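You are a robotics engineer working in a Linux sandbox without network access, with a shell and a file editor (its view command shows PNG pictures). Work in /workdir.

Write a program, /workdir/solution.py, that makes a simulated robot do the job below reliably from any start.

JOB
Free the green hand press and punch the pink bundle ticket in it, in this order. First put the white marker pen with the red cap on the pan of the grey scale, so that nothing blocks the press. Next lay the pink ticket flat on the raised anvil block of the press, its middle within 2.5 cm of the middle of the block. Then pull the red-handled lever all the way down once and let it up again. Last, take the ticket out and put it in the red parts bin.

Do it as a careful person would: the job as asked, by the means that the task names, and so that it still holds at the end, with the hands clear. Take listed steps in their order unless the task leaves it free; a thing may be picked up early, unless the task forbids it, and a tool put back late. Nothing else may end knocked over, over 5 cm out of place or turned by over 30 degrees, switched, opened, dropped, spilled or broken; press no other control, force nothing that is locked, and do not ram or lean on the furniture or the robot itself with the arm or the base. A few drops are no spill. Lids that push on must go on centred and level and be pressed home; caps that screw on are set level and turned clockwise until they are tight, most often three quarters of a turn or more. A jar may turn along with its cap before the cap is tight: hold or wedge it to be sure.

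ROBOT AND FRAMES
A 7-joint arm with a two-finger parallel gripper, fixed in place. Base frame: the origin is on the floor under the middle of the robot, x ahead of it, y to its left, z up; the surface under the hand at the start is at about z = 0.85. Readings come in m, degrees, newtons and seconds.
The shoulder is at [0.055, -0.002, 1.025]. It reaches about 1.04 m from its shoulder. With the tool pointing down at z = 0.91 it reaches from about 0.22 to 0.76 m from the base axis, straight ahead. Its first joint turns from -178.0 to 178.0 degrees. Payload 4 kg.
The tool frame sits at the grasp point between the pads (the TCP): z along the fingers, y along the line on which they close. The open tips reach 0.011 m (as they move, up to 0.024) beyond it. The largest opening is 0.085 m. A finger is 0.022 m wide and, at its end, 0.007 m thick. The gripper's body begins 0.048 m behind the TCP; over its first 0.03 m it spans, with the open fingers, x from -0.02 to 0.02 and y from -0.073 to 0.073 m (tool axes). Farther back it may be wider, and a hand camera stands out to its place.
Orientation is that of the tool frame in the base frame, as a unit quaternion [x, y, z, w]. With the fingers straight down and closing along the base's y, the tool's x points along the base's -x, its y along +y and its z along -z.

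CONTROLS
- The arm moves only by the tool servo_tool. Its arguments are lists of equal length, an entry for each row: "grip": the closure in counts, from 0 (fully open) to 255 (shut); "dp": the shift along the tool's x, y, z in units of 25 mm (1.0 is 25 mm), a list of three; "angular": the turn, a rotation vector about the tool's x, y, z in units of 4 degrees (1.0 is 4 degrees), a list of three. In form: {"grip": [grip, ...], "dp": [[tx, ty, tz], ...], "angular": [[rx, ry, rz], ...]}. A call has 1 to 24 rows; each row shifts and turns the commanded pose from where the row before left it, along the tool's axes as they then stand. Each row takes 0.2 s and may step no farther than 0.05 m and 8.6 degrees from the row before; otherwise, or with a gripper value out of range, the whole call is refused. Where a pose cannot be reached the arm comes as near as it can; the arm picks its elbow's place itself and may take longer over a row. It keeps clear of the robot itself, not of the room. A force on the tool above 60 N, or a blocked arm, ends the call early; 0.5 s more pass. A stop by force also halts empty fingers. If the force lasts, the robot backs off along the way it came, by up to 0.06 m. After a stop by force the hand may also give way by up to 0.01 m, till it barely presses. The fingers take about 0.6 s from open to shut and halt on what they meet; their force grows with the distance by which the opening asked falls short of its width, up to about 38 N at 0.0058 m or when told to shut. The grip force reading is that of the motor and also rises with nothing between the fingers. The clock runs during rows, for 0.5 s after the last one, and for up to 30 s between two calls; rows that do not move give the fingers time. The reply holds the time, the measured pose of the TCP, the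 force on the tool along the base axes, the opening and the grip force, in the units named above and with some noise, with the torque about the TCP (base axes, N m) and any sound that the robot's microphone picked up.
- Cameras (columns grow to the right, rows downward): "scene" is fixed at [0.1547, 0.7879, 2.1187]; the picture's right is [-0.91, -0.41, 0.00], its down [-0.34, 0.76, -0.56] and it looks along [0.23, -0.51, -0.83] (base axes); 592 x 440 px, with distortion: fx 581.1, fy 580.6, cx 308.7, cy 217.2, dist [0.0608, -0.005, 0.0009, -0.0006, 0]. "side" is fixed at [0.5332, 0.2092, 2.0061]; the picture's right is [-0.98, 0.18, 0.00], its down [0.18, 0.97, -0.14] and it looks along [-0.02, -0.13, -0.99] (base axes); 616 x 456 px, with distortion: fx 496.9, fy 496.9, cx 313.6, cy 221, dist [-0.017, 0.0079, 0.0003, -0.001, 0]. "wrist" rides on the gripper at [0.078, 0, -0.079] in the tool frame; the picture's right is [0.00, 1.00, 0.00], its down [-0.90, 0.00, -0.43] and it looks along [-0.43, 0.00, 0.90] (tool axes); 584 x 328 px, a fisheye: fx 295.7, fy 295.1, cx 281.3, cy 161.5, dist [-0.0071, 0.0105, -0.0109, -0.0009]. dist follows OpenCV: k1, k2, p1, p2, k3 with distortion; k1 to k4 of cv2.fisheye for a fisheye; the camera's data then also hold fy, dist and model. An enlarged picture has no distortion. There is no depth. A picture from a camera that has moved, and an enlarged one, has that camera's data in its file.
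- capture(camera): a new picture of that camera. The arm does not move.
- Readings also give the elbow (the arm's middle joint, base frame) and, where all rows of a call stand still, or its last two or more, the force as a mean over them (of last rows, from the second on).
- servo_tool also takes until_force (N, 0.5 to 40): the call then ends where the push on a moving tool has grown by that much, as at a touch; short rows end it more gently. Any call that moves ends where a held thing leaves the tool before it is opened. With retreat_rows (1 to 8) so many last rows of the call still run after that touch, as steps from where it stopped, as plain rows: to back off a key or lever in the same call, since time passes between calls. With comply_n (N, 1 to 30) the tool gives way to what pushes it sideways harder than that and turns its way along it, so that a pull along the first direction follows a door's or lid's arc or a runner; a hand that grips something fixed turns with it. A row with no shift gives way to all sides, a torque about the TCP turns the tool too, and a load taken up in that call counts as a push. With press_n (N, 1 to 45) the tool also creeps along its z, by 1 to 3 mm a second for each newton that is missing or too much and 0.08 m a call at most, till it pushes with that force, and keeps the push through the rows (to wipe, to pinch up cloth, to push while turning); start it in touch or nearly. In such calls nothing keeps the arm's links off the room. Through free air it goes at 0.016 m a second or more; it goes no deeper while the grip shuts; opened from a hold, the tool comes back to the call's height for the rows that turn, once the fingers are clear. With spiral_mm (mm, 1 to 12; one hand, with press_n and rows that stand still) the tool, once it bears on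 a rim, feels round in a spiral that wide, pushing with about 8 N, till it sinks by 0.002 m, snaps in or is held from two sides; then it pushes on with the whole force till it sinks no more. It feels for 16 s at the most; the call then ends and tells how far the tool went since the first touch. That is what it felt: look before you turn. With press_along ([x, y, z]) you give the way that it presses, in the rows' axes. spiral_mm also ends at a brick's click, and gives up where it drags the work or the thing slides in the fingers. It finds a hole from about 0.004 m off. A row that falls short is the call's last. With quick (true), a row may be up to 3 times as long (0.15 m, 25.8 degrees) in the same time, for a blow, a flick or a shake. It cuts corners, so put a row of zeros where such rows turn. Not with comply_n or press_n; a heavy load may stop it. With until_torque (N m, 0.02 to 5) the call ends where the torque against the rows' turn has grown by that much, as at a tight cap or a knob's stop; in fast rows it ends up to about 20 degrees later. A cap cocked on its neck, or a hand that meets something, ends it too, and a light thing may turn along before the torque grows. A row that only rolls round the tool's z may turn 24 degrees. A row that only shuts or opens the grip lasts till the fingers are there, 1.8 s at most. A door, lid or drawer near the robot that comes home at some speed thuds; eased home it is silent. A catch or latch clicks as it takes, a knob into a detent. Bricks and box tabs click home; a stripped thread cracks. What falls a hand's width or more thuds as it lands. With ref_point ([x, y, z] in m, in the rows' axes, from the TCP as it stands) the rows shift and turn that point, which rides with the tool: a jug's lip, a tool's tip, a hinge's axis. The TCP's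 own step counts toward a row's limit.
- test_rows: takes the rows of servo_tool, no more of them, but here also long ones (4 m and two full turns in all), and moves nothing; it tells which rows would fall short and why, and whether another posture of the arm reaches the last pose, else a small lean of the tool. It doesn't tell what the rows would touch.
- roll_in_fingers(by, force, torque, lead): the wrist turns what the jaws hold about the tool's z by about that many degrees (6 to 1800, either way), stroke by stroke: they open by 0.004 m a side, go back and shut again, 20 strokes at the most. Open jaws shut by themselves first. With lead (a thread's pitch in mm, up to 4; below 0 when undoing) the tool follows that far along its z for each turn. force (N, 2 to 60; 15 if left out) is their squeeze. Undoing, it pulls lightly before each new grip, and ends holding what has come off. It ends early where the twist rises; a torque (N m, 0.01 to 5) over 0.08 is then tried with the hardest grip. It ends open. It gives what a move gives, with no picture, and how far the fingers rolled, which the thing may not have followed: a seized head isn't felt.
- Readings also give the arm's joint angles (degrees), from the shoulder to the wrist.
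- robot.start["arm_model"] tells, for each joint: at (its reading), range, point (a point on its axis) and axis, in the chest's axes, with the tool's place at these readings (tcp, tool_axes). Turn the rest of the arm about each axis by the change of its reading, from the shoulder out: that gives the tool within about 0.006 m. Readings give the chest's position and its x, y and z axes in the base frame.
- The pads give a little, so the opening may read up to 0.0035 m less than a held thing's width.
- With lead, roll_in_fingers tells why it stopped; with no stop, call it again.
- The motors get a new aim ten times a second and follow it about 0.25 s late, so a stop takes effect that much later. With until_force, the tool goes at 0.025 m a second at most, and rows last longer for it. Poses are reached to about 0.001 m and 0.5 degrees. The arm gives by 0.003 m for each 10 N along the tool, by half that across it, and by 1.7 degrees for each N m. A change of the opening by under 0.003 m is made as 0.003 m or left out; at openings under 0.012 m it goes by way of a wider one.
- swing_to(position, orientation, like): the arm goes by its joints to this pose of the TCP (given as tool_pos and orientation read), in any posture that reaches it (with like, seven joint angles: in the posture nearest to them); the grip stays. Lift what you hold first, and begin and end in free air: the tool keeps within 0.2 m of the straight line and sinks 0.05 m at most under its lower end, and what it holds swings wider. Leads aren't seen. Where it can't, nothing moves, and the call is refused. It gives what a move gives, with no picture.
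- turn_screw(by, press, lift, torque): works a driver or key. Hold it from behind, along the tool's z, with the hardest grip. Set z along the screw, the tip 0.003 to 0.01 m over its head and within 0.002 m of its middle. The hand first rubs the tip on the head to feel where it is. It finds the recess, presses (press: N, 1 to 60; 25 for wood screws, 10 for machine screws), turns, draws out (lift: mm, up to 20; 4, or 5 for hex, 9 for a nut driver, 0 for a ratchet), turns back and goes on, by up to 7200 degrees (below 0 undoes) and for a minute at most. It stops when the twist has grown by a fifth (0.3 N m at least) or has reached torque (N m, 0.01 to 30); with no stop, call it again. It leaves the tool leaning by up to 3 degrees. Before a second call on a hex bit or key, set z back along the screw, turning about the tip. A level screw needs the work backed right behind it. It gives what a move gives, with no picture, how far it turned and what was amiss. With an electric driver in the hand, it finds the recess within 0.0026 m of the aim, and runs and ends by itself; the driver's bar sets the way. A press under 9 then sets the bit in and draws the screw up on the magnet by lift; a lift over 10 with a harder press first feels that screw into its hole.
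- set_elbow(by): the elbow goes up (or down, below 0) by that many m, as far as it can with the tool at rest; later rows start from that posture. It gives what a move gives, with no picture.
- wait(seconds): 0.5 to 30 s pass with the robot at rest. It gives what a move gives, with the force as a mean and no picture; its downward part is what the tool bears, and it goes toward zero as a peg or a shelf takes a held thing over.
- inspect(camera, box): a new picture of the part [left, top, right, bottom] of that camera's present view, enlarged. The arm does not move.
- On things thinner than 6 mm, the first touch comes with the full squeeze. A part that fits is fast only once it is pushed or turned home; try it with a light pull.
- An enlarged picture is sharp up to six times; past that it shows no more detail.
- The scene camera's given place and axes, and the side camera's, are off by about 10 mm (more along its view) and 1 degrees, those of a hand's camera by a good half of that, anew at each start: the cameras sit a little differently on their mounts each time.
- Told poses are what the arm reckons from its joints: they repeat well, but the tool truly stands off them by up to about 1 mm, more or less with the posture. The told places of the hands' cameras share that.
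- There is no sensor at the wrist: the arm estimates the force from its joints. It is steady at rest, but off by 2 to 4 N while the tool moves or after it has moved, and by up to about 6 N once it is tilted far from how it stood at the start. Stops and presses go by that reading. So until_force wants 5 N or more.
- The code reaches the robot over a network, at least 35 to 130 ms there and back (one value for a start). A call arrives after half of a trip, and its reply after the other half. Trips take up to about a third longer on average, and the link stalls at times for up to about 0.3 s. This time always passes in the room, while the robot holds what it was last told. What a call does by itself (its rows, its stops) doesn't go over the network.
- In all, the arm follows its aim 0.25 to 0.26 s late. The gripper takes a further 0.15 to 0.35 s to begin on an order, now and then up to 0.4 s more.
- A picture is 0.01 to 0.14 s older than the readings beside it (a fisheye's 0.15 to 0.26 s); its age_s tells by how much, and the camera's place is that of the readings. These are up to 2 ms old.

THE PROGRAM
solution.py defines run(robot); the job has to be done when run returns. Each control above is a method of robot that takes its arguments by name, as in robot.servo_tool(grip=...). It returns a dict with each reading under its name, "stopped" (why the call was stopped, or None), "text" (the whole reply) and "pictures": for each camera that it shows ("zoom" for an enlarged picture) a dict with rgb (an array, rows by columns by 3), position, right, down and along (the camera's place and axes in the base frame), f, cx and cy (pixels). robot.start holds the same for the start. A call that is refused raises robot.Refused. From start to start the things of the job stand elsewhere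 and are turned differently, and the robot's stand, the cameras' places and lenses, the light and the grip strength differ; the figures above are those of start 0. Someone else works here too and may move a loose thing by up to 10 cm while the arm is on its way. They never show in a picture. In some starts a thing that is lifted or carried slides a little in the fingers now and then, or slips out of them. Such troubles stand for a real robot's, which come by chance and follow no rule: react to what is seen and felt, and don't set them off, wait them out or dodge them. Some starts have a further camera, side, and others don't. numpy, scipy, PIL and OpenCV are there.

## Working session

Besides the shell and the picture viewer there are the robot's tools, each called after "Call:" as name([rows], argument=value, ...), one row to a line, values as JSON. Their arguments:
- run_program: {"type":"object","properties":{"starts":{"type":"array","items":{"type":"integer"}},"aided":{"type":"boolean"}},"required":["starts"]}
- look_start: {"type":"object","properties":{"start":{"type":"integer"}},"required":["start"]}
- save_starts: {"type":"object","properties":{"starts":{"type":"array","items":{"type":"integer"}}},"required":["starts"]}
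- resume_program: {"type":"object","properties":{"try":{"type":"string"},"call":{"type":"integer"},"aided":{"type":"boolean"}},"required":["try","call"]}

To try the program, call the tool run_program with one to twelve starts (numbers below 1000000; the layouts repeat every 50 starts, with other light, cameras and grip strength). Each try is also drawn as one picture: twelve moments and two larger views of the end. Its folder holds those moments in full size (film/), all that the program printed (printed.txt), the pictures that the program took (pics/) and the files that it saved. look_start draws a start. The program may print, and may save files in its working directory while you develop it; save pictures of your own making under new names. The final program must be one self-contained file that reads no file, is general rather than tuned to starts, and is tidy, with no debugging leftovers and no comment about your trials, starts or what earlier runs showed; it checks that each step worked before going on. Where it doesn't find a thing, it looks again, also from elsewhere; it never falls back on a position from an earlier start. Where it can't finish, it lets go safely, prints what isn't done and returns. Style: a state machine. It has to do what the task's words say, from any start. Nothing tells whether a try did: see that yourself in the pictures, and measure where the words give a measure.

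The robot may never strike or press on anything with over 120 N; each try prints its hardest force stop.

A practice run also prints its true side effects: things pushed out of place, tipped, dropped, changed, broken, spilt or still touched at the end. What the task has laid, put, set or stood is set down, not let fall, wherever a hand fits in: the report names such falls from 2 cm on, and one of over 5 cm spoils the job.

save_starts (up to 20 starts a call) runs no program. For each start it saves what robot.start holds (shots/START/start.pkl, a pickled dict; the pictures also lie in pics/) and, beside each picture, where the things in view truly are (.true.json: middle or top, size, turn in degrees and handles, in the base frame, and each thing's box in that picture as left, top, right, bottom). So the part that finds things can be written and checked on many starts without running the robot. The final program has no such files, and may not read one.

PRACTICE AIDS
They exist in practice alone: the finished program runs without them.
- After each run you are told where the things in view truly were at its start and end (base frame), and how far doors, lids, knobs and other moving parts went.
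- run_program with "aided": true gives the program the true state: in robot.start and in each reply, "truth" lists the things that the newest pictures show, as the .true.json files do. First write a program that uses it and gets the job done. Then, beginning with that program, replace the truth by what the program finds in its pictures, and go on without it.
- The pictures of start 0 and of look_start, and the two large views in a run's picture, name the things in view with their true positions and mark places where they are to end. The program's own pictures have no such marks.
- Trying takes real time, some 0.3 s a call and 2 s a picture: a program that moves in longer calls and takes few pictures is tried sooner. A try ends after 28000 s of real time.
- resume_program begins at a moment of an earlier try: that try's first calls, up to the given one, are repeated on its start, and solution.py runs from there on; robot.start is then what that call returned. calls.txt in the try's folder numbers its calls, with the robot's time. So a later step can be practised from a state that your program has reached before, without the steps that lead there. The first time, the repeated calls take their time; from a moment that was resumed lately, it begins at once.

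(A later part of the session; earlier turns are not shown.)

```bash
cd /workdir; cat src/50_job.py
```

```text
# ---------------------------------------------------------------- the job

class State(Enum):
    FIND_PRESS = auto()
    SURVEY = auto()
    FIND_PEN = auto()
    PICK_PEN = auto()
    PLACE_PEN = auto()
    FIND_TICKET = auto()
    FREE_TICKET = auto()
    SLIDE_TICKET = auto()
    PINCH_TICKET = auto()
    LAY_TICKET = auto()
    PULL_LEVER = auto()
    BIN_TICKET = auto()
    RECOVER = auto()
    GIVE_UP = auto()
    DONE = auto()


ROBOT_POLE = (-0.075, 0.145, 0.7), (-0.025, 0.195, 2.2)
SURVEYED = 0.47
SWEEP = (-0.17, -0.05), (-0.15, -0.35), (0.1, -0.45), (0.12, -0.18), (-0.1, -0.65)
OVERHANG = 0.044
PINCH_DEPTH, PINCH_TILT, PINCH_OPENING = 0.036, 15, 0.05
LAY_PLACE = -0.027, 0.012
VISITS, TROUBLES = 30, 5

PEN_ON_PAN = (-PEN_HALF, -PEN_RADIUS, 0), (PEN_HALF, PEN_RADIUS, 0.045)
PEN_BALLS = np.array([(x, 0, 0, PEN_RADIUS) for x in np.linspace(-0.06, 0.06, 9)])
TICKET_BALLS = np.array([(*TICKET_HALF * (x, y), 0, 0.001)
                         for x in (-1, 0, 1) for y in np.linspace(-1, 1, 5)])


class Job:
    """The state machine: each state has a method of its name that returns the next state."""

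    def __init__(self, robot):
        self.arm = Arm(robot)
        self.eyes = Eyes(robot, self.arm)
        self.press = self.bench = self.scale = self.bin = self.pen = self.ticket = None
        self.held = self.in_hand = self.doubted = None
        self.way_out, self.pushed_at = [], []
        self.pen_placed = self.punched = self.binned = False

    def run(self):
        state, visits, troubles = State.FIND_PRESS, Counter(), Counter()
        while state is not State.DONE:
            visits[state] += 1
            if visits[state] > VISITS or troubles[state] >= TROUBLES:
                state = State.GIVE_UP
            try:
                state = getattr(self, state.name.lower())()
            except (Trouble, self.arm.robot.Refused) as trouble:
                print(f"{state.name}: {trouble}")
                troubles[state] += 1
                state = State.DONE if state is State.GIVE_UP else State.RECOVER
        for done, step in ((self.pen_placed, "the pen is not on the scale's pan"),
                           (self.punched, "the ticket is not punched"),
                           (self.binned, "the ticket is not in the bin")):
            if not done:
                print("Not done:", step)

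    # ------------------------------------------------------------ getting about

    def room(self, clutter=LOW_CLUTTER, lever=True, into_bin=False):
        """What to keep off. The bench far from the press is taken to hold tall things."""
        front, left, back, stout = inv(self.press)[0, 3] + 0.2, 1.0, 0.26, 0.045
        if self.bench:
            front, left, stout = self.bench.front, self.bench.left, 0.014
        blocks = [PRESS_BASE, PRESS_ANVIL, *PRESS_CHEEKS, ((front, -2, -1), (2, left, 0)),
                  ((front, -2, -1), (2, -0.05, clutter))]
        if not into_bin:
            blocks.append(((front, -2, 0), (2, -SURVEYED, TALL_CLUTTER)))
        placed = [(np.eye(4), ROBOT_POLE)]
        if lever:
            placed.append((self.press @ lever_pose(0),
                           ((0, -stout, -stout), (LEVER_LENGTH + stout - 0.014, stout, stout))))
        if self.bin is not None:
            back = max(back, carry(inv(self.press) @ self.bin, corners(BIN_BLOCK))[:, 0].max())
            placed += [(self.bin, block) for block in (round_bin() if into_bin else [BIN_BLOCK])]
        blocks.append(((back, -2, 0), (2, 2, 2)))
        return Room(placed + [(self.press, block) for block in blocks])

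    def place_of(self, pose):
        local = inv(self.press) @ pose
        return np.array([local[0, 3], local[1, 3], wrap(yaw_of(local))])

    def pose_at(self, place, height=0.0):
        return self.press @ level(*place, height)

    def begin(self, routines, room, balls, preferences=0.0, enough=0.02):
        """Picks one of the hand paths and travels to where it begins; gives its index."""
        index, joints = self.arm.choose(routines, room, balls, np.array(preferences), enough)
        first = routines[index][0]
        way = np.array(subdivide([self.arm.pose, first], 0.02, 7))
        free = room.hand_clearance(way, self.arm.balls())
        if (len(way) < 10 and np.abs(joints - self.arm.joints).max() < 25
                and free.min() > min(0.03, *free[[0, -1]]) - 0.002):
            self.arm.move(first)
        else:
            self.arm.travel(joints, self.room())
        return index

    def back_out(self):
        """Leaves a tight place the way that was noted on going in."""
        while self.way_out:
            self.arm.move(self.way_out.pop(0), step=0.02, slack=0.02)

    # ------------------------------------------------------------ looking

    def look_at(self, target, distance, leans, sides, headings, elsewhere=False):
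        """Brings the hand's camera over a point and takes a picture.

        The camera stands toward one of `sides`, and the fingers lie toward one of `headings`
        from it; both are bearings in the press frame. The first of the leans is liked best.
        """
        poses, preferences = [], []
        now = self.arm.pose @ self.eyes.mount
        for lean, side, heading in product(leans, sides, headings):
            along = (self.press @ turn(Z, side) @ turn(Y, lean))[:3, :3] @ -Z
            down = (self.press @ turn(Z, heading))[:3, 0]
            camera = frame(target - distance * along, along, np.cross(down, along))
            way, spin = gap(camera, now)
            if (lean or side == sides[0]) and (way > 0.07 or not elsewhere):
                poses.append([camera @ inv(self.eyes.mount)])
                preferences.append(-abs(lean - leans[0]) / 60 - spin / 300)
        self.begin(poses, self.room(), self.arm.balls(), preferences, enough=0.05)
        return self.eyes.take()

    def view(self, shape, target, elsewhere):
        """A picture of a thing from where nothing stands in the way."""
        x, y, _ = carry(inv(self.press), target)
        if np.hypot(x, y) < 0.12:
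            return self.look_at(target, 0.27, (30, 40, 20), (180, 150, 210), (0, -30, 30),
                                elsewhere)
        distance = 0.42 if shape is BIN or self.in_bin(target) else 0.33
        return self.look_at(target, distance, (0, 15, 30), range(0, 360, 60), range(0, 360, 45),
                            elsewhere)

    def hints(self, shape, last):
        """Places to look at: where the thing was, where a fixed camera sees it, the whole bench."""
        if last is not None:
            yield last[:3, 3]
        for place in SWEEP:
            for name in self.eyes.fixed:
                fit = shape.find([self.eyes.take(name)], carry(self.press, (-0.05, -0.3, 0)), 0.55)
                if fit:
                    yield fit.pose[:3, 3]
                    break
            yield carry(self.press, (*place, 0))

    def locate(self, shape, last):
        """Measures a thing with the hand's camera; gives its pose and the picture."""
        elsewhere = False
        for target in self.hints(shape, last):
            for _ in range(3):
                try:
                    picture = self.view(shape, target, elsewhere)
                except Unreachable:
                    break
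                fit = shape.find([picture], target, 0.3)
                elsewhere = fit is None or gap(fit.pose, shift(target))[0] < 0.07
                if fit is None:
                    break
                if elsewhere and fit.shown > 0.55:
                    return fit.pose, picture
                target = fit.pose[:3, 3]
        raise Trouble(f"the {shape.name} is nowhere to be seen")

    def confirm(self, shape, pose, leeway=0.015):
        """Looks from where the hand is: the thing's pose, or None if it seems to have been moved.

        A pose that was doubted, and then measured alike again, stands.
        """
        fit = shape.fit([self.eyes.take()], pose, LEVEL, 0.012)
        if shape.convinces(fit) and gap(fit.pose, pose)[0] < leeway:
            return fit.pose
        doubted, self.doubted = self.doubted, pose
        return pose if doubted is not None and gap(doubted, pose)[0] < 0.008 else None

    def in_bin(self, point):
        return self.bin is not None and np.all(np.abs(carry(inv(self.bin), point)) < BIN_BLOCK[1])

    def on_pan(self, pen):
        return np.abs(carry(inv(self.scale), pen[:3, 3]) - PAN_MIDDLE)[:2].max() < PAN_HALF - 0.03

    # ------------------------------------------------------------ holding

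    def close_on(self, shape, in_hand, balls, widths, rows=2):
        """Shuts the fingers and makes sure that they hold something of the expected width."""
        self.arm.grip(0.0, rows)
        if not widths[0] < self.arm.width < widths[1]:
            raise Trouble(f"the fingers did not get the {shape.name}")
        self.held, self.in_hand = shape, in_hand
        self.arm.load = np.column_stack([carry(in_hand, balls[:, :3]), balls[:, 3]])

    def check_hold(self):
        if self.arm.load is None or self.arm.width < 0.0008:
            self.arm.load = None
            raise Trouble(f"the {self.held.name} is no longer in the fingers")

    def let_go(self, opening, rows):
        self.held = self.arm.load = None
        self.arm.opening = max(self.arm.width - 0.003, 0)
        self.arm.grip(opening, rows)

    # ------------------------------------------------------------ states: the lie of the land

    def find_press(self):
        """Seeks the press with each camera, lifting and turning the arm between tries."""
        self.arm.grip(FULL_OPENING)
        aloft = shift(0.15 * Z) @ self.arm.pose
        for bearing in (None, 0, 35, -35, -70):
            if bearing is not None:
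                self.arm.follow([turn(Z, bearing) @ aloft])
            for name in (*self.eyes.fixed, "wrist"):
                picture = self.eyes.take(name)
                fit = PRESS.find([picture], (0.25, 0), 0.85)
                if fit:
                    faces_robot = inv(fit.pose)[0, 3] < 0
                    self.press = fit.pose if faces_robot else fit.pose @ turn(Z, 180)
                    fit = BIN.find([picture], self.press[:3, 3], 0.75)
                    self.bin = fit and fit.pose
                    return State.SURVEY
        print("The press is nowhere to be seen.")
        return State.GIVE_UP

    def survey(self):
        """Looks at the press from three sides, then measures the bench and what is on it."""
        views, leeway = [], np.array([0, -15, 15])
        for target, side, heading in (((-0.07, 0.02), 165, 0), ((-0.03, -0.05), 255, 90),
                                      ((-0.12, -0.11), 210, 170)):
            views.append(self.look_at(carry(self.press, (*target, 0)), 0.35, (25, 35),
                                      side + leeway, heading + leeway))
            if len(views) == 1:
                fit = PRESS.find(views, self.press[:3, 3], 0.1)
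                if fit is None:
                    raise Trouble("the hand's camera does not see the press")
                self.press = fit.pose @ turn(Z, 180 * (fit.pose[:3, 0] @ self.press[:3, 0] < 0))
        self.press = self.eyes.calibrate(views, self.press)
        self.bench = Bench(self.press, views)
        pen = PEN.find(views, self.press[:3, 3], 0.15)
        scale = SCALE.find(views[-1:], carry(self.press, (-0.15, -0.3, 0)), 0.3)
        self.scale = scale.pose if scale and scale.shown > 0.6 else self.locate(SCALE, None)[0]
        self.bin, picture = self.locate(BIN, self.bin)
        self.bench.update(picture)
        self.pen = pen and pen.pose
        return State.PICK_PEN if pen else State.FIND_PEN

    # ------------------------------------------------------------ states: the pen

    def find_pen(self):
        """Checks that the pen lies on the pan; if not, measures it from two sides."""
        self.arm.grip(FULL_OPENING)
        self.pen, picture = self.locate(PEN, self.pen)
        scale = SCALE.find([picture], self.scale[:3, 3], 0.15)
        self.scale = scale.pose if scale and scale.shown > 0.5 else self.scale
        self.pen_placed = self.on_pan(self.pen)
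        if self.pen_placed:
            return State.DONE if self.binned else State.FIND_TICKET
        pictures = [picture, self.view(PEN, self.pen[:3, 3], True)]
        fit = PEN.find(pictures, self.pen[:3, 3], 0.05)
        if fit is None:
            raise Trouble("the pictures of the pen do not agree")
        lying = PEN.lying(pictures, fit.pose, 7, 0.009)
        self.pen = fit.pose if lying is None else lying
        return State.PICK_PEN

    def pick_pen(self):
        """Takes the pen by its free end and draws it out, or where there is room if it is loose."""
        pen = self.pen
        wedged = pen[2, 3] > BENCH_Z + ANVIL_TOP
        on_bench = pen[2, 3] < BENCH_Z + 2 * PEN_RADIUS
        if wedged and pen[:3, 0] @ self.press[:3, 0] > 0:
            pen = pen @ turn(Z, 180)
        opening, above, places, fuss = ((0.045, 0.015, [0.04], 1) if wedged else
                                        (0.031, 0.018, np.linspace(-0.035, 0.035, 5), 10))
        routines, holds, preferences = [], [], []
        for along, roll, pitch, flip in product(places, range(-40, 41, 10), (0, 10, 20, 30),
                                                (0, 180)):
            grasp = (shift(along * X) @ turn(Y, pitch) @ shift(above * Z) @ turn(X, 180)
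                     @ turn(Z, flip))
            tool = pen @ turn(X, roll) @ grasp
            drawn = shift(0.09 * wedged * pen[:3, 0]) @ tool
            routines.append([tool @ shift(-0.08 * Z), tool, drawn, shift(0.07 * Z) @ drawn])
            holds.append(inv(grasp))
            tips = carry(inv(self.press) @ tool, finger_balls(opening)[[0, 1, 7, 8], :3])
            cramped = on_bench * np.clip(0.01 - self.bench.distance(tips).min(), 0, 0.02)
            preferences.append(-fuss * (abs(roll) / 100 + pitch / 40) - 10 * abs(along)
                               - 200 * cramped)
        self.arm.grip(opening)
        index = self.begin(routines, self.room(0), hand_balls(opening), preferences, 0.008)
        hover, tool, drawn, lifted = routines[index]
        if self.confirm(PEN, self.pen, 0.007) is None:
            return State.FIND_PEN
        self.way_out = [hover]
        self.arm.move(tool @ shift(-0.025 * Z), step=0.02)
        if self.arm.touch(tool, 8) and gap(self.arm.pose, tool)[0] > 0.004:
            raise Trouble("something is in the way of the fingers")
        self.close_on(PEN, holds[index], PEN_BALLS, (0.012, 0.022))
        self.way_out = [drawn, lifted]
        self.back_out()
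        self.check_hold()
        return State.PLACE_PEN

    def place_pen(self):
        """Lowers the pen, corner to corner, onto the middle of the pan."""
        rests = [shift(PAN_MIDDLE + PEN_RADIUS * Z) @ turn(Z, yaw) @ inv(self.in_hand)
                 for yaw in (45, 135, 225, 315)]
        routines = [[shift(up * Z) @ self.scale @ rest for up in (0.09, 0.02)] for rest in rests]
< truncated lines 312-365 >
...dePlan(self.bench, self.place_of(self.ticket), goal, shoulder)

    def free_ticket(self):
        """Gives a ticket that leans or lies on something one light push toward bare bench."""
        known = [(self.press, b) for b in (PRESS_BASE, PRESS_ANVIL, *PRESS_CHEEKS, *PRESS_BOLTS)]
        known += [(self.scale, SCALE_TOP), (self.scale, SCALE_KEY), (self.pen, PEN_ON_PAN)]
        pushes = self.slide_plan().pushes(inv(self.press) @ self.ticket, self.bench.heights(known))
        pushes = sorted(((gain / 200 - 2 * sum(np.linalg.norm(start - spot) < 0.015
                                               for spot in self.pushed_at), start, end)
                         for gain, start, end in pushes), key=lambda push: -push[0])[:12]
        if not pushes:
            raise Trouble("the ticket is hemmed in")
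        slants = [(0, 0), *product((20, 40), range(0, 360, 60))]
        routines, spots, preferences = [], [], []
        for (merit, *way), (lean, side), flip in product(pushes, slants, range(0, 360, 90)):
            slant = turn(Z, side) @ turn(Y, lean) @ turn(X, 180) @ turn(Z, flip)
            start, end = (self.press @ shift(spot + 0.012 * Z) @ slant @ shift(-fingertip(0) * Z)
                          for spot in way)
            routines.append([shift(0.07 * Z) @ start, start, end])
            spots.append(way[0])
            preferences.append(merit - lean / 40)
        self.arm.grip(0.0)
        index = self.begin(routines, self.room(0), hand_balls(0), preferences, 0.008)
        hover, start, end = routines[index]
        self.pushed_at.append(spots[index])
        self.way_out = [hover]
        self.arm.move(shift(0.03 * Z) @ start, step=0.015)
        self.arm.touch(shift(-0.012 * Z) @ start)
        self.arm.touch(shift((self.arm.pose[2, 3] - start[2, 3]) * Z) @ end, 7)
        self.way_out = [shift(0.3 * (start - end)[:3, 3] + 0.07 * Z) @ self.arm.pose]
        self.back_out()
        return State.FIND_TICKET

    def slide_ticket(self):
        """Drags the ticket with the fingertips till one end overhangs the bench's left edge."""
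        place, plan = self.place_of(self.ticket), self.slide_plan()
        path = plan.path(place)
        if self.bench.clearance(path).min() < -0.02:
            raise Trouble("the ticket is hemmed in")
        routines = [[self.over(self.pose_at(p, 0.05), flip) for p in (*path[::6], path[-1])]
                    for flip in (180, 0)]
        flip = (180, 0)[self.begin(routines, self.room(0), hand_balls(0.05), (1, 0))]
        for _ in range(30):
            picture = self.eyes.take()
            spot, score = TICKET.search([picture], self.ticket[:3, 3], 0.06, ON_BENCH)
            fit = TICKET.fit([picture], spot @ ON_BENCH, LEVEL)
            seen = self.place_of(fit.pose)
            seen[2] = place[2] + wrap(seen[2] - place[2])
            if score < 0.3 or not TICKET.convinces(fit) or not plan.covers(seen):
                return State.FIND_TICKET
            self.ticket = fit.pose
            if np.all(np.abs(seen - plan.goal)[:2] < (0.015, 0.004)) and -7 < wrap(seen[2]) < 4:
                return State.PINCH_TICKET
            place = plan.next_stop(seen)
            self.drag(seen, place, flip)
            self.ticket = self.pose_at(place, TICKET_THICKNESS / 2)
        raise Trouble("the ticket does not slide to the edge")

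    def over(self, spot, flip, opening=0.0):
        """Tool pose with the fingertips on a level spot.

        With shut fingers the hand leans toward the shoulder to reach far, and away from the lever.
        """
        reach = (spot[:3, 3] - self.arm.shoulder) * (1, 1, 0)
        berth = (carry(self.press, LEVER_TIP) - spot[:3, 3]) * (1, 1, 0)
        lean = (unit(reach) * np.clip(190 * (np.linalg.norm(reach) - UPRIGHT_REACH), 0, 30)
                + unit(berth) * 190 * max(LEVER_BERTH - np.linalg.norm(berth), 0))
        tool = spot @ turn(X, 180) @ turn(Z, flip)
        tool[:3, :3] = turn(np.cross(lean, Z), opening == 0)[:3, :3] @ tool[:3, :3]
        return tool @ shift(-fingertip(opening) * Z)

    def drag(self, start, stop, flip):
        """One drag: by shut fingers, or by wide open ones if the ticket has to turn.

        The ticket lags behind the fingertips, so they begin behind its middle and go a little
        farther than it should. Open fingers sit so that their knuckles keep off things.
        """
        change = (inv(self.pose_at(start)) @ self.pose_at(stop))[:2, 3]
        spin = stop[2] - start[2]
        opening = 0.08 if abs(spin) > 3.5 else 0.0
        slack, most = TICKET_HALF - (0.018, opening / 2 + 0.014), np.array([0.003, 0.003, 8])
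        seat = -0.25 * change
        if opening:
            knuckles = carry(np.array([level(*start), level(*stop)]), [-0.074 * Y, 0.074 * Y])
            right, left = self.bench.distance(knuckles).min(axis=0) - 0.012
            seat[1] = np.median([-right, seat[1], left])
        elif self.bench.inside(stop) < 0.04:
            seat[1] = min(seat[1], -0.015 * np.cos(np.radians(stop[2])))
        lead = np.clip((0.1, 0.1, 0.3) * np.array([*change, spin]), -most, most)
        seat = shift(*np.clip(seat, -slack, slack), TICKET_THICKNESS)
        down = self.over(self.pose_at(start) @ seat, flip, opening)
        end = self.over(self.pose_at(stop) @ level(*lead, 0) @ seat, flip, opening)
        self.arm.opening = opening
        self.arm.move(shift(0.04 * Z) @ down)
        self.way_out = [shift(0.06 * Z) @ down]
        self.arm.move(shift(0.012 * Z) @ down, step=0.012)
        if not self.arm.touch(shift(-0.008 * Z) @ down):
            raise Trouble("the fingertips did not meet the ticket")
        end = shift((self.arm.aim[2, 3] - down[2, 3]) * Z) @ end
        self.arm.follow([end], step=0.005 if opening else 0.008, degrees=3, settle=3,
                        press_n=8, press_along=(-down[2, :3]).tolist())
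        self.arm.aim, self.way_out = self.arm.pose, []
        self.arm.move(shift(0.032 * Z) @ self.arm.pose, slack=0.02)
        self.arm.move(self.over(self.pose_at(stop, 0.05), flip), slack=0.02)

    def pinch_ticket(self):
        """Gets a finger under an overhanging end; shutting tips the ticket about its far edge."""
        on_anvil = self.ticket[2, 3] > BENCH_Z + ANVIL_TOP / 2
        ticket = self.pose_at(self.place_of(self.ticket), self.ticket[2, 3] - BENCH_Z)
        routines, holds, preferences = [], [], []
        for end, inset in product((1, -1), (0.009, 0.006, 0.003)):
            tcp = PINCH_DEPTH - fingertip(0) - TICKET_HALF[0], end * (TICKET_HALF[1] - inset), 0
            holds.append(inv(frame(tcp, X, -end * Y)))
            tool = tipped(ticket) @ inv(holds[-1])
            near = shift(carry(ticket, (-0.055, 0.005 * end, 0)) - ticket[:3, 3]) @ tool
            hover = shift(carry(ticket, (-0.085, 0.015 * end, 0.08)) - ticket[:3, 3]) @ tool
            routines.append([hover, near, tool])
            preferences.append(end / 2 + 100 * inset)
        self.arm.grip(PINCH_OPENING)
        try:
            index = self.begin(routines, self.room(0), hand_balls(PINCH_OPENING), preferences,
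                               0.005)
        except Unreachable:
            return State.FREE_TICKET
        hover, near, tool = routines[index]
        if self.confirm(TICKET, ticket, 0.01) is None:
            return State.FIND_TICKET
        self.way_out = [hover]
        self.arm.move(near, step=0.02)
        self.way_out = [near, hover]
        self.arm.move(tool, step=0.008)
        self.close_on(TICKET, holds[index], TICKET_BALLS, (0.0008, 0.005), rows=12)
        way = ([(0, 0, 0.006), (-0.04, 0, 0.01), (-0.14, 0, 0.04)] if on_anvil
               else [(0, 0, 0.025), (0, -0.07, 0.06)])
        self.way_out = [shift(self.press[:3, :3] @ step) @ tool for step in way]
        self.back_out()
        self.check_hold()
        return State.BIN_TICKET if self.punched else State.LAY_TICKET

    def lay_ticket(self):
        """Sets the ticket's far edge on the anvil; opening the fingers lowers the rest of it."""
        end = -np.sign(self.arm.pose[:3, 0] @ self.press[:3, 1])
        ticket = self.pose_at((LAY_PLACE[0], end * LAY_PLACE[1], 0)) @ ON_ANVIL

        def hand(*offset):
            return shift(self.press[:3, :3] @ offset) @ tipped(ticket) @ inv(self.in_hand)

        ready = hand(-0.11, 0, 0.02)
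        self.begin([[ready, hand(0, 0, 0.008)]], self.room(0), WRIST_BALLS)
        self.way_out = [ready]
        self.arm.move(hand(-0.03, 0, 0.008), step=0.02)
        self.arm.move(hand(0, 0, 0.008), step=0.008)
        self.arm.move(hand(0, 0, 0.001), step=0.003)
        self.check_hold()
        self.let_go(PINCH_OPENING, 9)
        self.ticket = ticket
        self.way_out = [hand(-0.06, 0.008 * end, 0.001), hand(-0.1, 0.008 * end, 0.08)]
        self.back_out()
        return State.FIND_TICKET

    def pull_lever(self):
        """Takes the handle from the side, follows its arc till it stops, and brings it back up."""
        def hand(pulled, flip):
            grasp = frame((LEVER_GRIP, -0.005, 0), Y, -X) @ turn(Z, flip)
            return self.press @ lever_pose(pulled) @ grasp

        def pulled():
            x, _, z = carry(inv(self.press @ lever_pose(0)), self.arm.pose[:3, 3])
            return np.degrees(np.arctan2(z, x))

        self.arm.grip(0.07)
        routines = [[hand(0, flip) @ shift(-0.09 * Z), *(hand(a, flip) for a in range(0, 56, 11))]
                    for flip in (0, 180)]
        flip = 180 * self.begin(routines, self.room(0, lever=False), hand_balls(0.03))
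        self.way_out = [hand(0, flip) @ shift(-0.09 * Z)]
        self.arm.move(hand(0, flip), step=0.02)
        self.arm.grip(0.0)
        if not 0.02 < self.arm.width < 0.034:
            raise Trouble("the fingers did not get the lever's handle")
        asked = LEVER_TRAVEL - 2.5
        stopped = self.arm.follow([hand(a, flip) for a in np.linspace(2.5, asked, 21)])
        while not stopped and asked < LEVER_TRAVEL + 10:
            before = pulled()
            asked += max(1.0, LEVER_TRAVEL - 1 - before)
            stopped = self.arm.follow([hand(asked, flip)], step=0.002)
            if before > LEVER_TRAVEL - 2 and pulled() - before < 0.4:
                break
        self.punched = pulled() > LEVER_TRAVEL - 3
        self.arm.follow([hand(a, flip) for a in np.linspace(pulled(), 0, 22)])
        self.arm.grip(0.07)
        self.back_out()
        if not self.punched:
            raise Trouble("the lever did not go all the way down")
        return State.FIND_TICKET

    def bin_ticket(self):
        """Stands the ticket on the bin's floor, leaning, and lets it tip over."""
        stands, routines, preferences = [], [], []
        for yaw, lean, pitch, across, along in product(
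                (0, 180), (-20, -12, 12, 20), (0, 8, -8), (0.02, 0.035, 0.05), (-0.025, 0, 0.025)):
            rise = BIN_FLOOR + TICKET_HALF[1] * np.sin(np.radians(abs(pitch)))
            edge = turn(Z, yaw) @ shift(along, np.sign(lean) * across, rise)
            middle = edge @ turn(X, 180 + lean) @ turn(Y, pitch) @ shift(-TICKET_HALF[0] * Z)
            stands.append(middle @ shift(-self.in_hand[:3, 3]))
            tool = self.bin @ stands[-1]
            hover = tool @ shift(-0.2 * Z)
            routines.append([hover @ shift(0.04, 0, -0.06) @ turn(Y, 17), hover, tool])
            preferences.append(abs(lean) / 60 - abs(pitch) / 16 - 8 * abs(along))
        balls = np.vstack([hand_balls(0.028), self.arm.load])
        stand = stands[self.begin(routines, self.room(0, into_bin=True), balls, preferences, 0.015)]
        self.check_hold()
        pose = self.confirm(BIN, self.bin)
        if pose is None:
            self.bin = self.locate(BIN, self.bin)[0]
            return State.BIN_TICKET
        self.bin, tool = pose, pose @ stand
        self.arm.move(tool @ shift(-0.2 * Z))
        self.way_out = [tool @ shift(-0.2 * Z)]
        self.arm.move(tool @ shift(-0.12 * Z), step=0.025)
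        for _ in range(3):
            if not self.arm.touch(tool @ shift(0.03 * Z)):
                raise Trouble("the ticket did not meet the bin's floor")
            short = (inv(self.arm.pose) @ tool)[2, 3]
            if short < 0.015:
                break
        if short > 0.035:
            raise Trouble("something is in the way into the bin")
        self.let_go(0.028, 6)
        self.ticket = self.bin
        self.back_out()
        return State.FIND_TICKET

    # ------------------------------------------------------------ states: trouble

    def recover(self):
        """Gets the hand clear, and takes the job up again from what is still in it."""
        if self.arm.load is None:
            if self.held:
                below = level(*(self.arm.pose @ self.in_hand)[:2, 3], 0)
                if self.held is PEN:
                    self.pen = below
                else:
                    self.ticket = below
            self.held = None
            self.arm.grip(max(self.arm.width + 0.02, PINCH_OPENING))
        self.back_out()
        if self.bench is None or self.scale is None or self.bin is None:
            return State.FIND_PRESS if self.bench is None else State.SURVEY
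        if self.held is PEN:
            return State.PLACE_PEN
        if self.held is TICKET:
            return State.BIN_TICKET if self.punched else State.LAY_TICKET
        return State.FIND_TICKET if self.pen_placed and not self.binned else State.FIND_PEN

    def give_up(self):
        """Sets down what the hand holds on bare bench, and lifts the hand clear."""
        self.back_out()
        if self.arm.load is not None:
            places = np.mgrid[-0.4:0:0.02, -0.3:0.1:0.02, 0:1].reshape(3, -1).T
            free = np.minimum(self.bench.clearance(places), self.bench.inside(places) - 0.07)
            grip = inv(self.in_hand) if self.held is PEN else turn(X, 180)
            routines = [[self.pose_at(places[free.argmax()], z) @ turn(Z, yaw) @ grip
                         for z in (0.15, 0.07)] for yaw in range(0, 360, 45)]
            hover = routines[self.begin(routines, self.room(0), self.arm.balls())][0]
            self.arm.touch(shift(-0.16 * Z) @ hover)
            self.let_go(0.04, 6)
            self.arm.move(hover)
        return State.DONE


def tipped(ticket):
    """The ticket's pose once it is tipped up about its far edge."""
    return ticket @ shift(TICKET_HALF[0] * X) @ turn(Y, PINCH_TILT) @ shift(-TICKET_HALF[0] * X)


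def round_bin():
    """Blocks for the bin's walls, and for the unknown things that may stand round it."""
    (x, y), blocks = BIN_HALF, []
    for inset, outer, height in ((0.005, 0.03, BIN_HEIGHT), (-0.03, 0.25, TALL_CLUTTER)):
        a, b, c, d = x - inset, y - inset, x + outer, y + outer
        blocks += [((a, -d, 0), (c, d, height)), ((-c, -d, 0), (-a, d, height)),
                   ((-c, b, 0), (c, d, height)), ((-c, -d, 0), (c, -b, height))]
    return blocks


def run(robot):
    Job(robot).run()
```

```bash
cd /workdir; sed -n 305,370p src/50_job.py; ls dev; cat dev/hook.py; cat dev/drops.py; cat dev/bt.sh
```

```text
        return State.PLACE_PEN

    def place_pen(self):
        """Lowers the pen, corner to corner, onto the middle of the pan."""
        rests = [shift(PAN_MIDDLE + PEN_RADIUS * Z) @ turn(Z, yaw) @ inv(self.in_hand)
                 for yaw in (45, 135, 225, 315)]
        routines = [[shift(up * Z) @ self.scale @ rest for up in (0.09, 0.02)] for rest in rests]
        rest = rests[self.begin(routines, self.room(0), self.arm.balls())]
        self.check_hold()
        scale = self.confirm(SCALE, self.scale)
        if scale is None:
            self.scale = self.locate(SCALE, self.scale)[0]
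            return State.PLACE_PEN
        self.scale, tool = scale, scale @ rest
        self.way_out = [shift(0.09 * Z) @ tool]
        self.arm.move(shift(0.025 * Z) @ tool, step=0.02)
        if not self.arm.touch(shift(-0.012 * Z) @ tool):
            raise Trouble("the pen did not meet the pan")
        self.check_hold()
        self.let_go(0.036, 5)
        self.pen = tool @ self.in_hand
        self.back_out()
        fit = PEN.find([self.eyes.take()], self.pen[:3, 3], 0.05)
        self.pen_placed = fit is not None and self.on_pan(fit.pose)
        if not self.pen_placed:
            return State.FIND_PEN
        return State.FIND_PEN if self.binned else State.FIND_TICKET

    # ------------------------------------------------------------ states: the ticket

    def find_ticket(self):
        """Sees where the ticket is and how it lies, and chooses what comes next by that."""
        self.arm.grip(FULL_OPENING)
        untouched = self.ticket is None
        self.ticket, picture = self.locate(TICKET, self.ticket)
        if self.in_bin(self.ticket[:3, 3]):
            self.binned = True
            return State.FIND_PEN if self.punched else State.GIVE_UP
        lying = TICKET.lying([picture], self.ticket, 4, 0.007)
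        if lying is None:
            pictures = [picture, self.view(TICKET, self.ticket[:3, 3], True)]
            fit = TICKET.find(pictures, self.ticket[:3, 3], 0.05)
            if fit is None:
                raise Trouble("the pictures of the ticket do not agree")
            self.ticket, lying = fit.pose, TICKET.lying(pictures, fit.pose, 5, 0.008)
        if lying is None:
            return State.FREE_TICKET
        self.ticket, place = lying, self.place_of(lying)
        if lying[2, 3] < BENCH_Z + ANVIL_TOP:
            self.bench.update(picture, lying if untouched else None)
            return State.SLIDE_TICKET if self.bench.clearance(place) > -0.01 else State.FREE_TICKET
        off_middle = np.linalg.norm(place[:2] - ANVIL_MIDDLE)
        if off_middle < 0.021 and not self.punched:
            return State.PULL_LEVER
        return State.PINCH_TICKET if off_middle < 0.06 else State.FREE_TICKET

    def slide_plan(self):
        """The ways from where the ticket lies to where one end overhangs the bench's left edge."""
        goal = (PRESS_BASE[0][0] - 0.08, self.bench.left + OVERHANG - TICKET_HALF[1], 0.0)
        shoulder = carry(inv(self.press), self.arm.shoulder)
        return SlidePlan(self.bench, self.place_of(self.ticket), goal, shoulder)

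    def free_ticket(self):
        """Gives a ticket that leans or lies on something one light push toward bare bench."""
        known = [(self.press, b) for b in (PRESS_BASE, PRESS_ANVIL, *PRESS_CHEEKS, *PRESS_BOLTS)]
        known += [(self.scale, SCALE_TOP), (self.scale, SCALE_KEY), (self.pen, PEN_ON_PAN)]
allmock.sh
brief.py
bt.sh
cam.py
data.py
drops.py
e1.py
e2.py
e3.py
e4.py
e5.py
e6.py
e7.py
giveup.py
grid.py
head.py
hook.py
kin.py
lib.py
lint.py
m1.png
m2.png
mock.py
mont.py
old_job.py
old_truth.py
pendrops.py
res56.py
sum.py
t1.py
t2.py
t3.py
t4.py
t5.py
t6.py
t7.py
t8.py
tab.py
vis.py


# ======== dev hook
import sys as _sys, time as _time, traceback as _tb
np.set_printoptions(precision=1, suppress=True, linewidth=200)
import json as _json
_LOG = open('log.txt', 'w'); _SHOTS = open('shots.txt', 'w')
_S = dict(job=None, truth={}, n=0, t=0, depth=0, lastpic='')
def _log(*a):
    print(*[round(float(x), 3) if isinstance(x, (float, np.floating)) else x for x in a], file=_LOG, flush=True)
class _Robot:
    def __init__(s, robot):
        s._r = robot; s.start = robot.start; s.Refused = robot.Refused; s._note(robot.start)
    def _note(s, r):
        t = r.get('truth')
        if t:
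            t = t['things'] if isinstance(t, dict) else t
            _S['truth'].update({k['name']: k for k in t})
        _S['t'] = r.get('t', _S['t'])
    def __getattr__(s, name):
        f = getattr(s._r, name)
        def call(**k):
            _S['n'] += 1
            try: r = f(**k)
            except s.Refused as e:
                _log('   REFUSED', _S['n'], name, str(e)[:200]); raise
            s._note(r)
            if name == 'capture':
                j = _S['job']; out = []
                t = r.get('truth') or []
                t = t['things'] if isinstance(t, dict) else t
                for q in t:
                    if q['name'] in ('marker pen', 'bundle ticket') and j.press is not None:
                        c = np.array(q['centre']); h = carry(inv(j.arm.pose), c)
                        out.append('%s %s %.0f/%s' % (q['name'].split()[1], np.round(carry(inv(j.press), c) * 1000).astype(int), q['yaw'] - yaw_of(j.press), q.get('tilt')) + (' hand %s' % (h * 1000) if np.linalg.norm(h) < 0.08 and j.arm.width < 0.02 else ''))
                _S['pics'] = _S.get('pics', 0) + 1; idx = _S['n'] + _S['pics']
                _log('  pic', _S['n'], '#%d' % idx, k['camera'], 't', _S['t'], ' | '.join(out))
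                L = lambda m: None if m is None else np.round(m, 6).tolist()
                print(_json.dumps(dict(idx=idx, cam=k['camera'], state=_S.get('state'), tool=L(j.arm.pose), w=j.arm.width, load=L(j.arm.load), corr=L(j.eyes.correction), press=L(j.press), true={n: L(_true(n)) for n in ('press', 'scale', 'bin', 'ticket', 'pen')}, tilt={n: _S['truth'].get(n, {}).get('tilt') for n in ('marker pen', 'bundle ticket')})), file=_SHOTS, flush=True)
            if r.get('stopped') and not (k.get('until_force') and 'as was asked' in r['stopped']): _log('   stop', _S['n'], r['stopped'][:150])
            for w in ('thud', 'click', 'crack'):
                if w in r.get('text', '') and name != 'capture': _log('   sound', _S['n'], [l for l in r['text'].split('\n') if w in l][0][:120])
            return r
        return call
def _true(name):
    T = _S['truth']
    def flat(n, d, z=None):
        k = T[n]; return level(*k.get('centre', k.get('top'))[:2], k['yaw'] + d, BENCH_Z if z is None else k['centre'][2])
    try:
        return dict(press=lambda: flat('snap press anvil', 90), scale=lambda: flat('bench scale', 90), bin=lambda: flat('packed bin', -90), ticket=lambda: flat('bundle ticket', 90, 1), pen=lambda: flat('marker pen', 0, 1))[name]()
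    except KeyError: return None
def _err(name, pose):
    t = _true(name); j = _S['job']; s = ''
    if j is not None and j.press is not None:
        l = inv(j.press) @ pose; s = 'at %s yaw %.0f tilt %.0f' % (np.round(l[:3, 3] * 1000).astype(int), yaw_of(l), tilt_of(l))
    if t is not None:
        d = inv(t) @ pose; s += ' ERR %s' % np.r_[d[:3, 3] * 1000, wrap(yaw_of(d))]
    return s
def _wrap(cls, name, after):
    f = getattr(cls, name)
    def g(self, *a, **k):
        t0 = _time.process_time(); _S['depth'] += cls is Shape
        try: r = f(self, *a, **k)
        finally: _S['depth'] -= cls is Shape
        after(self, r, a, _time.process_time() - t0); return r
    setattr(cls, name, g)
def _fit(s, r, a, dt):
    if not _S['depth']: _log('   fit', s.name, 'shown', r.shown, 'matched', r.matched, _err(s.name, r.pose))
_wrap(Shape, 'fit', _fit)
_wrap(Shape, 'find', lambda s, r, a, dt: _log('   find', s.name, *(('shown', r.shown, 'matched', r.matched, _err(s.name, r.pose)) if r else ('NONE',)), 'cpu %.1f' % dt))
_wrap(Arm, 'touch', lambda s, r, a, dt: _log('   touch', _S['n'], r, 'left %.1f' % (1000 * gap(s.pose, a[0])[0]), 'F', s.force))
_wrap(Job, 'close_on', lambda s, r, a, dt: _log('   closed', _S['n'], s.arm.width))
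_wrap(Job, 'drag', lambda s, r, a, dt: _log('   drag', _S['n'], a[0] * (1000, 1000, 1), '->', a[1] * (1000, 1000, 1)))
_wrap(Job, 'begin', lambda s, r, a, dt: _log('   begin', _S['n'], r, 'of', len(a[0]), 'q', np.round(s.arm.joints).astype(int), 'cpu %.1f' % dt))
_wrap(Bench, '__init__', lambda s, r, a, dt: _log('   bench left', s.left, 'front', s.front))
_wrap(Eyes, 'calibrate', lambda s, r, a, dt: _log('   correction', s.correction[:3, 3] * 1000, Rotation.from_matrix(s.correction[:3, :3]).as_rotvec(degrees=True)))
_wrap(SlidePlan, '__init__', lambda s, r, a, dt: (_log('   plan cpu %.1f' % dt), cv2.imwrite('map%d.png' % _S['n'], np.uint8(np.clip(128 + 2000 * s.bench.free, 0, 255) * (s.bench.free > 0))[::-1, ::-1])))
def _state(name):
    f = getattr(Job, name)
    def g(self):
        _S['job'] = self; _S['state'] = name; _log('STATE', name, 'call', _S['n'], 't', _S['t'])
        try: return f(self)
        except (Trouble, self.arm.robot.Refused) as e:
            _log('TROUBLE', name, e); raise
        except Exception:
            _log('CRASH', _tb.format_exc()); raise
    setattr(Job, name, g)
for _s in State:
    if _s is not State.DONE: _state(_s.name.lower())
_touch0 = Arm.touch
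def _touch1(s, pose, *a):
    j = _S['job']
    if _S['state'] == 'free_ticket': _log('   go', *[np.round(carry(inv(j.press), carry(q, fingertip(0) * Z)) * 1000).astype(int) for q in (s.pose, pose)], 'lean %.0f' % (180 - tilt_of(pose)))
    return _touch0(s, pose, *a)
Arm.touch = _touch1
_swing0 = Arm._swing
def _swing1(s, q):
    a = s.joints; j = _S['job']; ok = _swing0(s, q)
    if not ok: _log('   refused from', np.round(a).astype(int), 'to', np.round(q).astype(int))
    elif s.load is not None and j.press is not None:
        way = carry(inv(j.press) @ s.chain.forward(np.linspace(a, q, 3)[1:])[0], s.load[:, :3].mean(axis=0)[None])[:, 0]
        _log('   carried', *np.round(way * 1000).astype(int), 'q', np.round(s.joints).astype(int))
    return ok
Arm._swing = _swing1
def run(robot):
    job = Job(_Robot(robot)); job.run()
    _log('END t', _S['t'], 'calls', _S['n'], 'cpu %.0f' % _time.process_time(), job.pen_placed, job.punched, job.binned)
# ======== dev: let the ticket go on purpose, to practise the recovery
_bin, _lay = Job.bin_ticket, Job.lay_ticket
def _rng(j):
    if 'rng' not in _S: _S['rng'] = np.random.default_rng(int(np.sum(j.arm.robot.start['pictures']['wrist']['rgb'], dtype=np.int64)))
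    return _S['rng']
def _drop_bin(self):
    _S['drops'] = _S.get('drops', 0) + 1
    if _S['drops'] > 2: return _bin(self)
    r = _rng(self); _S['job'] = self; _S['state'] = 'bin_ticket'; _log('STATE bin_ticket call', _S['n'], 'DROP')
    spot = [(-0.02, -0.19), (-0.15, -0.31), (-0.07, -0.08), (-0.16, -0.17), (-0.08, -0.28)][r.integers(5)] + r.uniform(-0.03, 0.03, 2)
    pitch = r.uniform(20, 70); h = r.uniform(0.11, 0.17)
    routines = [[self.pose_at((*spot, yaw), h) @ turn(Y, pitch) @ inv(self.in_hand)] for yaw in r.uniform(-70, 20, 8)]
    self.begin(routines, self.room(0), self.arm.balls())
    _log('TROUBLE deliberate drop at', spot * 1000, round(h, 2), round(pitch))
    self.arm.grip(0.03); self.arm.load = None
    raise Trouble('deliberate')
def _drop_lay(self):
    _S['lays'] = _S.get('lays', 0) + 1
    if _S['lays'] > 1: return _lay(self)
    r = _rng(self); _S['job'] = self; _S['state'] = 'lay_ticket'; _log('STATE lay_ticket call', _S['n'], 'DROP')
    u = r.uniform(-0.125, -0.04)
    self.begin([[self.pose_at((-0.137, 0.012, 0), 0.07) @ turn(Y, 15) @ inv(self.in_hand)]], self.room(0), WRIST_BALLS)
    back = self.arm.aim
    self.arm.move(self.pose_at((u, 0.012, 0), 0.062) @ turn(Y, 15) @ inv(self.in_hand))
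    _log('TROUBLE deliberate drop at', round(u * 1000))
    self.arm.grip(0.02); self.arm.move(shift(self.press[:3, :3] @ (0, 0.04, 0)) @ self.arm.aim); self.arm.load = None; self.way_out = [shift(self.press[:3, :3] @ (0, 0.04, 0.03)) @ back]
    raise Trouble('deliberate')
Job.bin_ticket, Job.lay_ticket = _drop_bin, _drop_lay
VISITS, TROUBLES = 45, 7
#!/bin/bash
# bt.sh [clean] : build solution.py (with the logging hook unless "clean")
cd /workdir
cat src/10_base.py src/20_arm.py src/30_sight.py src/40_slide.py src/50_job.py > solution.py
[ "$1" = clean ] || cat dev/hook.py >> solution.py
cd /tmp && python3 -c "
import runpy; runpy.run_path('/workdir/solution.py'); print('built')"
```

```bash
cd /workdir; ls runs | tail -30; ls runs/028_start62; grep -n "STATE\|state\|ticket" runs/028_start62/log.txt | head -100
```

```text
023_start38
023_start39
023_start5
024_start14
024_start19
024_start2
024_start30
024_start8
025_start50
025_start51
025_start52
025_start53
025_start54
025_start55
025_start56
025_start57
025_start58
025_start59
025_start60
025_start61
026_start56
027_start56
028_start56
028_start61
028_start62
028_start63
028_start64
028_start65
028_start66
028_start67
calls.txt
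film
film.png
log.txt
map138.png
map150.png
map162.png
map172.png
map182.png
map193.png
map204.png
map216.png
map225.png
map234.png
map244.png
map254.png
map265.png
map276.png
map289.png
map298.png
map45.png
pics
printed.txt
shots.txt
solution.py
1:STATE find_press call 0 t 0.0
5:STATE survey call 2 t 0.9
21:STATE pick_pen call 24 t 53.3
27:STATE place_pen call 33 t 68.0
36:STATE find_ticket call 41 t 80.7
38:   find ticket shown 1.0 matched 0.99 at [-248 -153   -5] yaw -1 tilt 1 cpu 0.3
41:   find ticket shown 1.0 matched 1.0 at [-249 -163    0] yaw 0 tilt 2 cpu 0.1
42:   fit ticket shown 1.0 matched 1.0 at [-249 -163    1] yaw 0 tilt 0
43:STATE slide_ticket call 45 t 85.8
47:   fit ticket shown 0.971 matched 1.0 at [-247 -160    1] yaw 0 tilt 0
51:   fit ticket shown 0.885 matched 1.0 at [-255  -38    1] yaw 0 tilt 0
55:   fit ticket shown 0.885 matched 0.946 at [-193   76    1] yaw -0 tilt 0
59:   fit ticket shown 0.885 matched 0.957 at [-175  101    1] yaw -0 tilt 0
60:STATE pinch_ticket call 76 t 136.0
63:   fit ticket shown 0.683 matched 0.915 at [-180   98    1] yaw 0 tilt 0
65:STATE lay_ticket call 86 t 153.1
67:STATE find_ticket call 93 t 165.5
70:   find ticket shown 1.0 matched 0.942 at [-25  11  37] yaw -0 tilt 1 cpu 0.3
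71:   fit ticket shown 1.0 matched 0.952 at [-28  11  41] yaw 0 tilt 0
72:STATE pull_lever call 97 t 171.6
75:STATE find_ticket call 112 t 206.5
78:   find ticket shown 1.0 matched 0.952 at [-23  10  39] yaw -0 tilt 1 cpu 0.3
79:   fit ticket shown 1.0 matched 0.952 at [-25  10  41] yaw -0 tilt 0
80:STATE pinch_ticket call 118 t 217.7
83:   fit ticket shown 0.644 matched 0.881 at [-32   7  41] yaw -0 tilt 0
85:STATE bin_ticket call 129 t 238.8
90:TROUBLE bin_ticket what the hand held slipped out of the fingers
91:STATE recover call 132 t 248.5
92:STATE find_ticket call 133 t 250.0
95:   find ticket shown 1.0 matched 0.923 at [  65 -270   22] yaw 109 tilt 37 cpu 0.3
98:   find ticket shown 1.0 matched 0.947 at [  65 -269   12] yaw 109 tilt 39 cpu 0.1
99:STATE free_ticket call 138 t 256.2
106:STATE find_ticket call 147 t 276.2
109:   find ticket shown 1.0 matched 0.912 at [  16 -293   -4] yaw 101 tilt 1 cpu 0.1
110:   fit ticket shown 1.0 matched 0.912 at [  17 -293    1] yaw 101 tilt 0
111:STATE free_ticket call 150 t 280.2
118:STATE find_ticket call 159 t 294.4
121:   find ticket shown 1.0 matched 0.922 at [  17 -292   -2] yaw 101 tilt 1 cpu 0.1
122:   fit ticket shown 1.0 matched 0.922 at [  17 -293    1] yaw 101 tilt 0
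123:STATE free_ticket call 162 t 297.8
130:STATE find_ticket call 169 t 316.3
133:   find ticket shown 1.0 matched 0.755 at [  17 -313   -3] yaw 95 tilt 1 cpu 0.8
134:   fit ticket shown 1.0 matched 0.755 at [  17 -313    1] yaw 95 tilt 0
135:STATE free_ticket call 172 t 320.0
142:STATE find_ticket call 178 t 333.8
145:   find ticket shown 1.0 matched 0.716 at [  18 -316   -3] yaw 95 tilt 1 cpu 0.9
146:   fit ticket shown 1.0 matched 0.716 at [  18 -315    1] yaw 95 tilt 0
147:STATE free_ticket call 182 t 339.3
154:STATE find_ticket call 190 t 357.8
157:   find ticket shown 1.0 matched 0.716 at [  16 -317   -2] yaw 95 tilt 1 cpu 0.8
158:   fit ticket shown 1.0 matched 0.716 at [  16 -317    1] yaw 95 tilt 0
159:STATE free_ticket call 193 t 362.1
166:STATE find_ticket call 200 t 378.8
169:   find ticket shown 1.0 matched 0.706 at [  18 -319   -2] yaw 95 tilt 1 cpu 0.7
170:   fit ticket shown 1.0 matched 0.706 at [  18 -319    1] yaw 95 tilt 0
171:STATE free_ticket call 204 t 383.6
178:STATE find_ticket call 211 t 396.9
181:   find ticket shown 1.0 matched 0.721 at [   7 -327   50] yaw -86 tilt 22 cpu 0.7
184:   find ticket shown 1.0 matched 0.714 at [  17 -318   -5] yaw 95 tilt 0 cpu 0.5
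185:   fit ticket shown 1.0 matched 0.709 at [  16 -318    1] yaw 95 tilt 0
186:STATE free_ticket call 216 t 402.8
193:STATE find_ticket call 222 t 418.6
196:   find ticket shown 1.0 matched 0.716 at [  18 -322   -3] yaw 96 tilt 2 cpu 0.8
197:   fit ticket shown 1.0 matched 0.706 at [  18 -321    1] yaw 96 tilt 0
198:STATE free_ticket call 225 t 422.3
205:STATE find_ticket call 231 t 437.7
208:   find ticket shown 1.0 matched 0.716 at [  18 -324   -3] yaw 96 tilt 2 cpu 0.7
209:   fit ticket shown 1.0 matched 0.716 at [  18 -324    1] yaw 97 tilt 0
210:STATE free_ticket call 234 t 441.3
217:STATE find_ticket call 240 t 455.6
220:   find ticket shown 1.0 matched 0.706 at [  19 -324   -2] yaw 96 tilt 1 cpu 0.7
221:   fit ticket shown 1.0 matched 0.706 at [  19 -324    1] yaw 96 tilt 0
222:STATE free_ticket call 244 t 460.9
229:STATE find_ticket call 250 t 475.6
232:   find ticket shown 1.0 matched 0.706 at [  18 -325   -2] yaw 96 tilt 1 cpu 0.7
233:   fit ticket shown 1.0 matched 0.706 at [  19 -325    1] yaw 97 tilt 0
234:STATE free_ticket call 254 t 480.6
242:STATE find_ticket call 261 t 496.4
245:   find ticket shown 1.0 matched 0.706 at [  19 -325   -2] yaw 96 tilt 1 cpu 1.1
246:   fit ticket shown 1.0 matched 0.706 at [  19 -325    1] yaw 96 tilt 0
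247:STATE free_ticket call 265 t 501.9
254:STATE find_ticket call 271 t 517.2
257:   find ticket shown 1.0 matched 0.712 at [   9 -334   53] yaw -86 tilt 22 cpu 0.8
260:   find ticket shown 1.0 matched 0.709 at [  19 -325   -6] yaw 96 tilt 2 cpu 0.6
261:   fit ticket shown 1.0 matched 0.709 at [  18 -325    1] yaw 96 tilt 0
262:STATE free_ticket call 276 t 523.2
270:STATE find_ticket call 283 t 539.7
273:   find ticket shown 1.0 matched 0.721 at [   8 -333   51] yaw 94 tilt 21 cpu 0.8
276:   find ticket shown 1.0 matched 0.714 at [  18 -324    4] yaw 96 tilt 2 cpu 0.7
277:   fit ticket shown 1.0 matched 0.709 at [  18 -324    1] yaw 97 tilt 0
278:STATE free_ticket call 289 t 547.2
285:STATE find_ticket call 295 t 563.4
288:   find ticket shown 1.0 matched 0.706 at [  19 -326   -2] yaw 97 tilt 2 cpu 0.8
289:   fit ticket shown 1.0 matched 0.706 at [  19 -325    1] yaw 97 tilt 0
290:STATE free_ticket call 298 t 567.2
298:STATE find_ticket call 304 t 582.0
301:   find ticket shown 1.0 matched 0.673 at [  16 -339   41] yaw 98 tilt 30 cpu 0.7
302:STATE find_pen call 308 t 587.3
```

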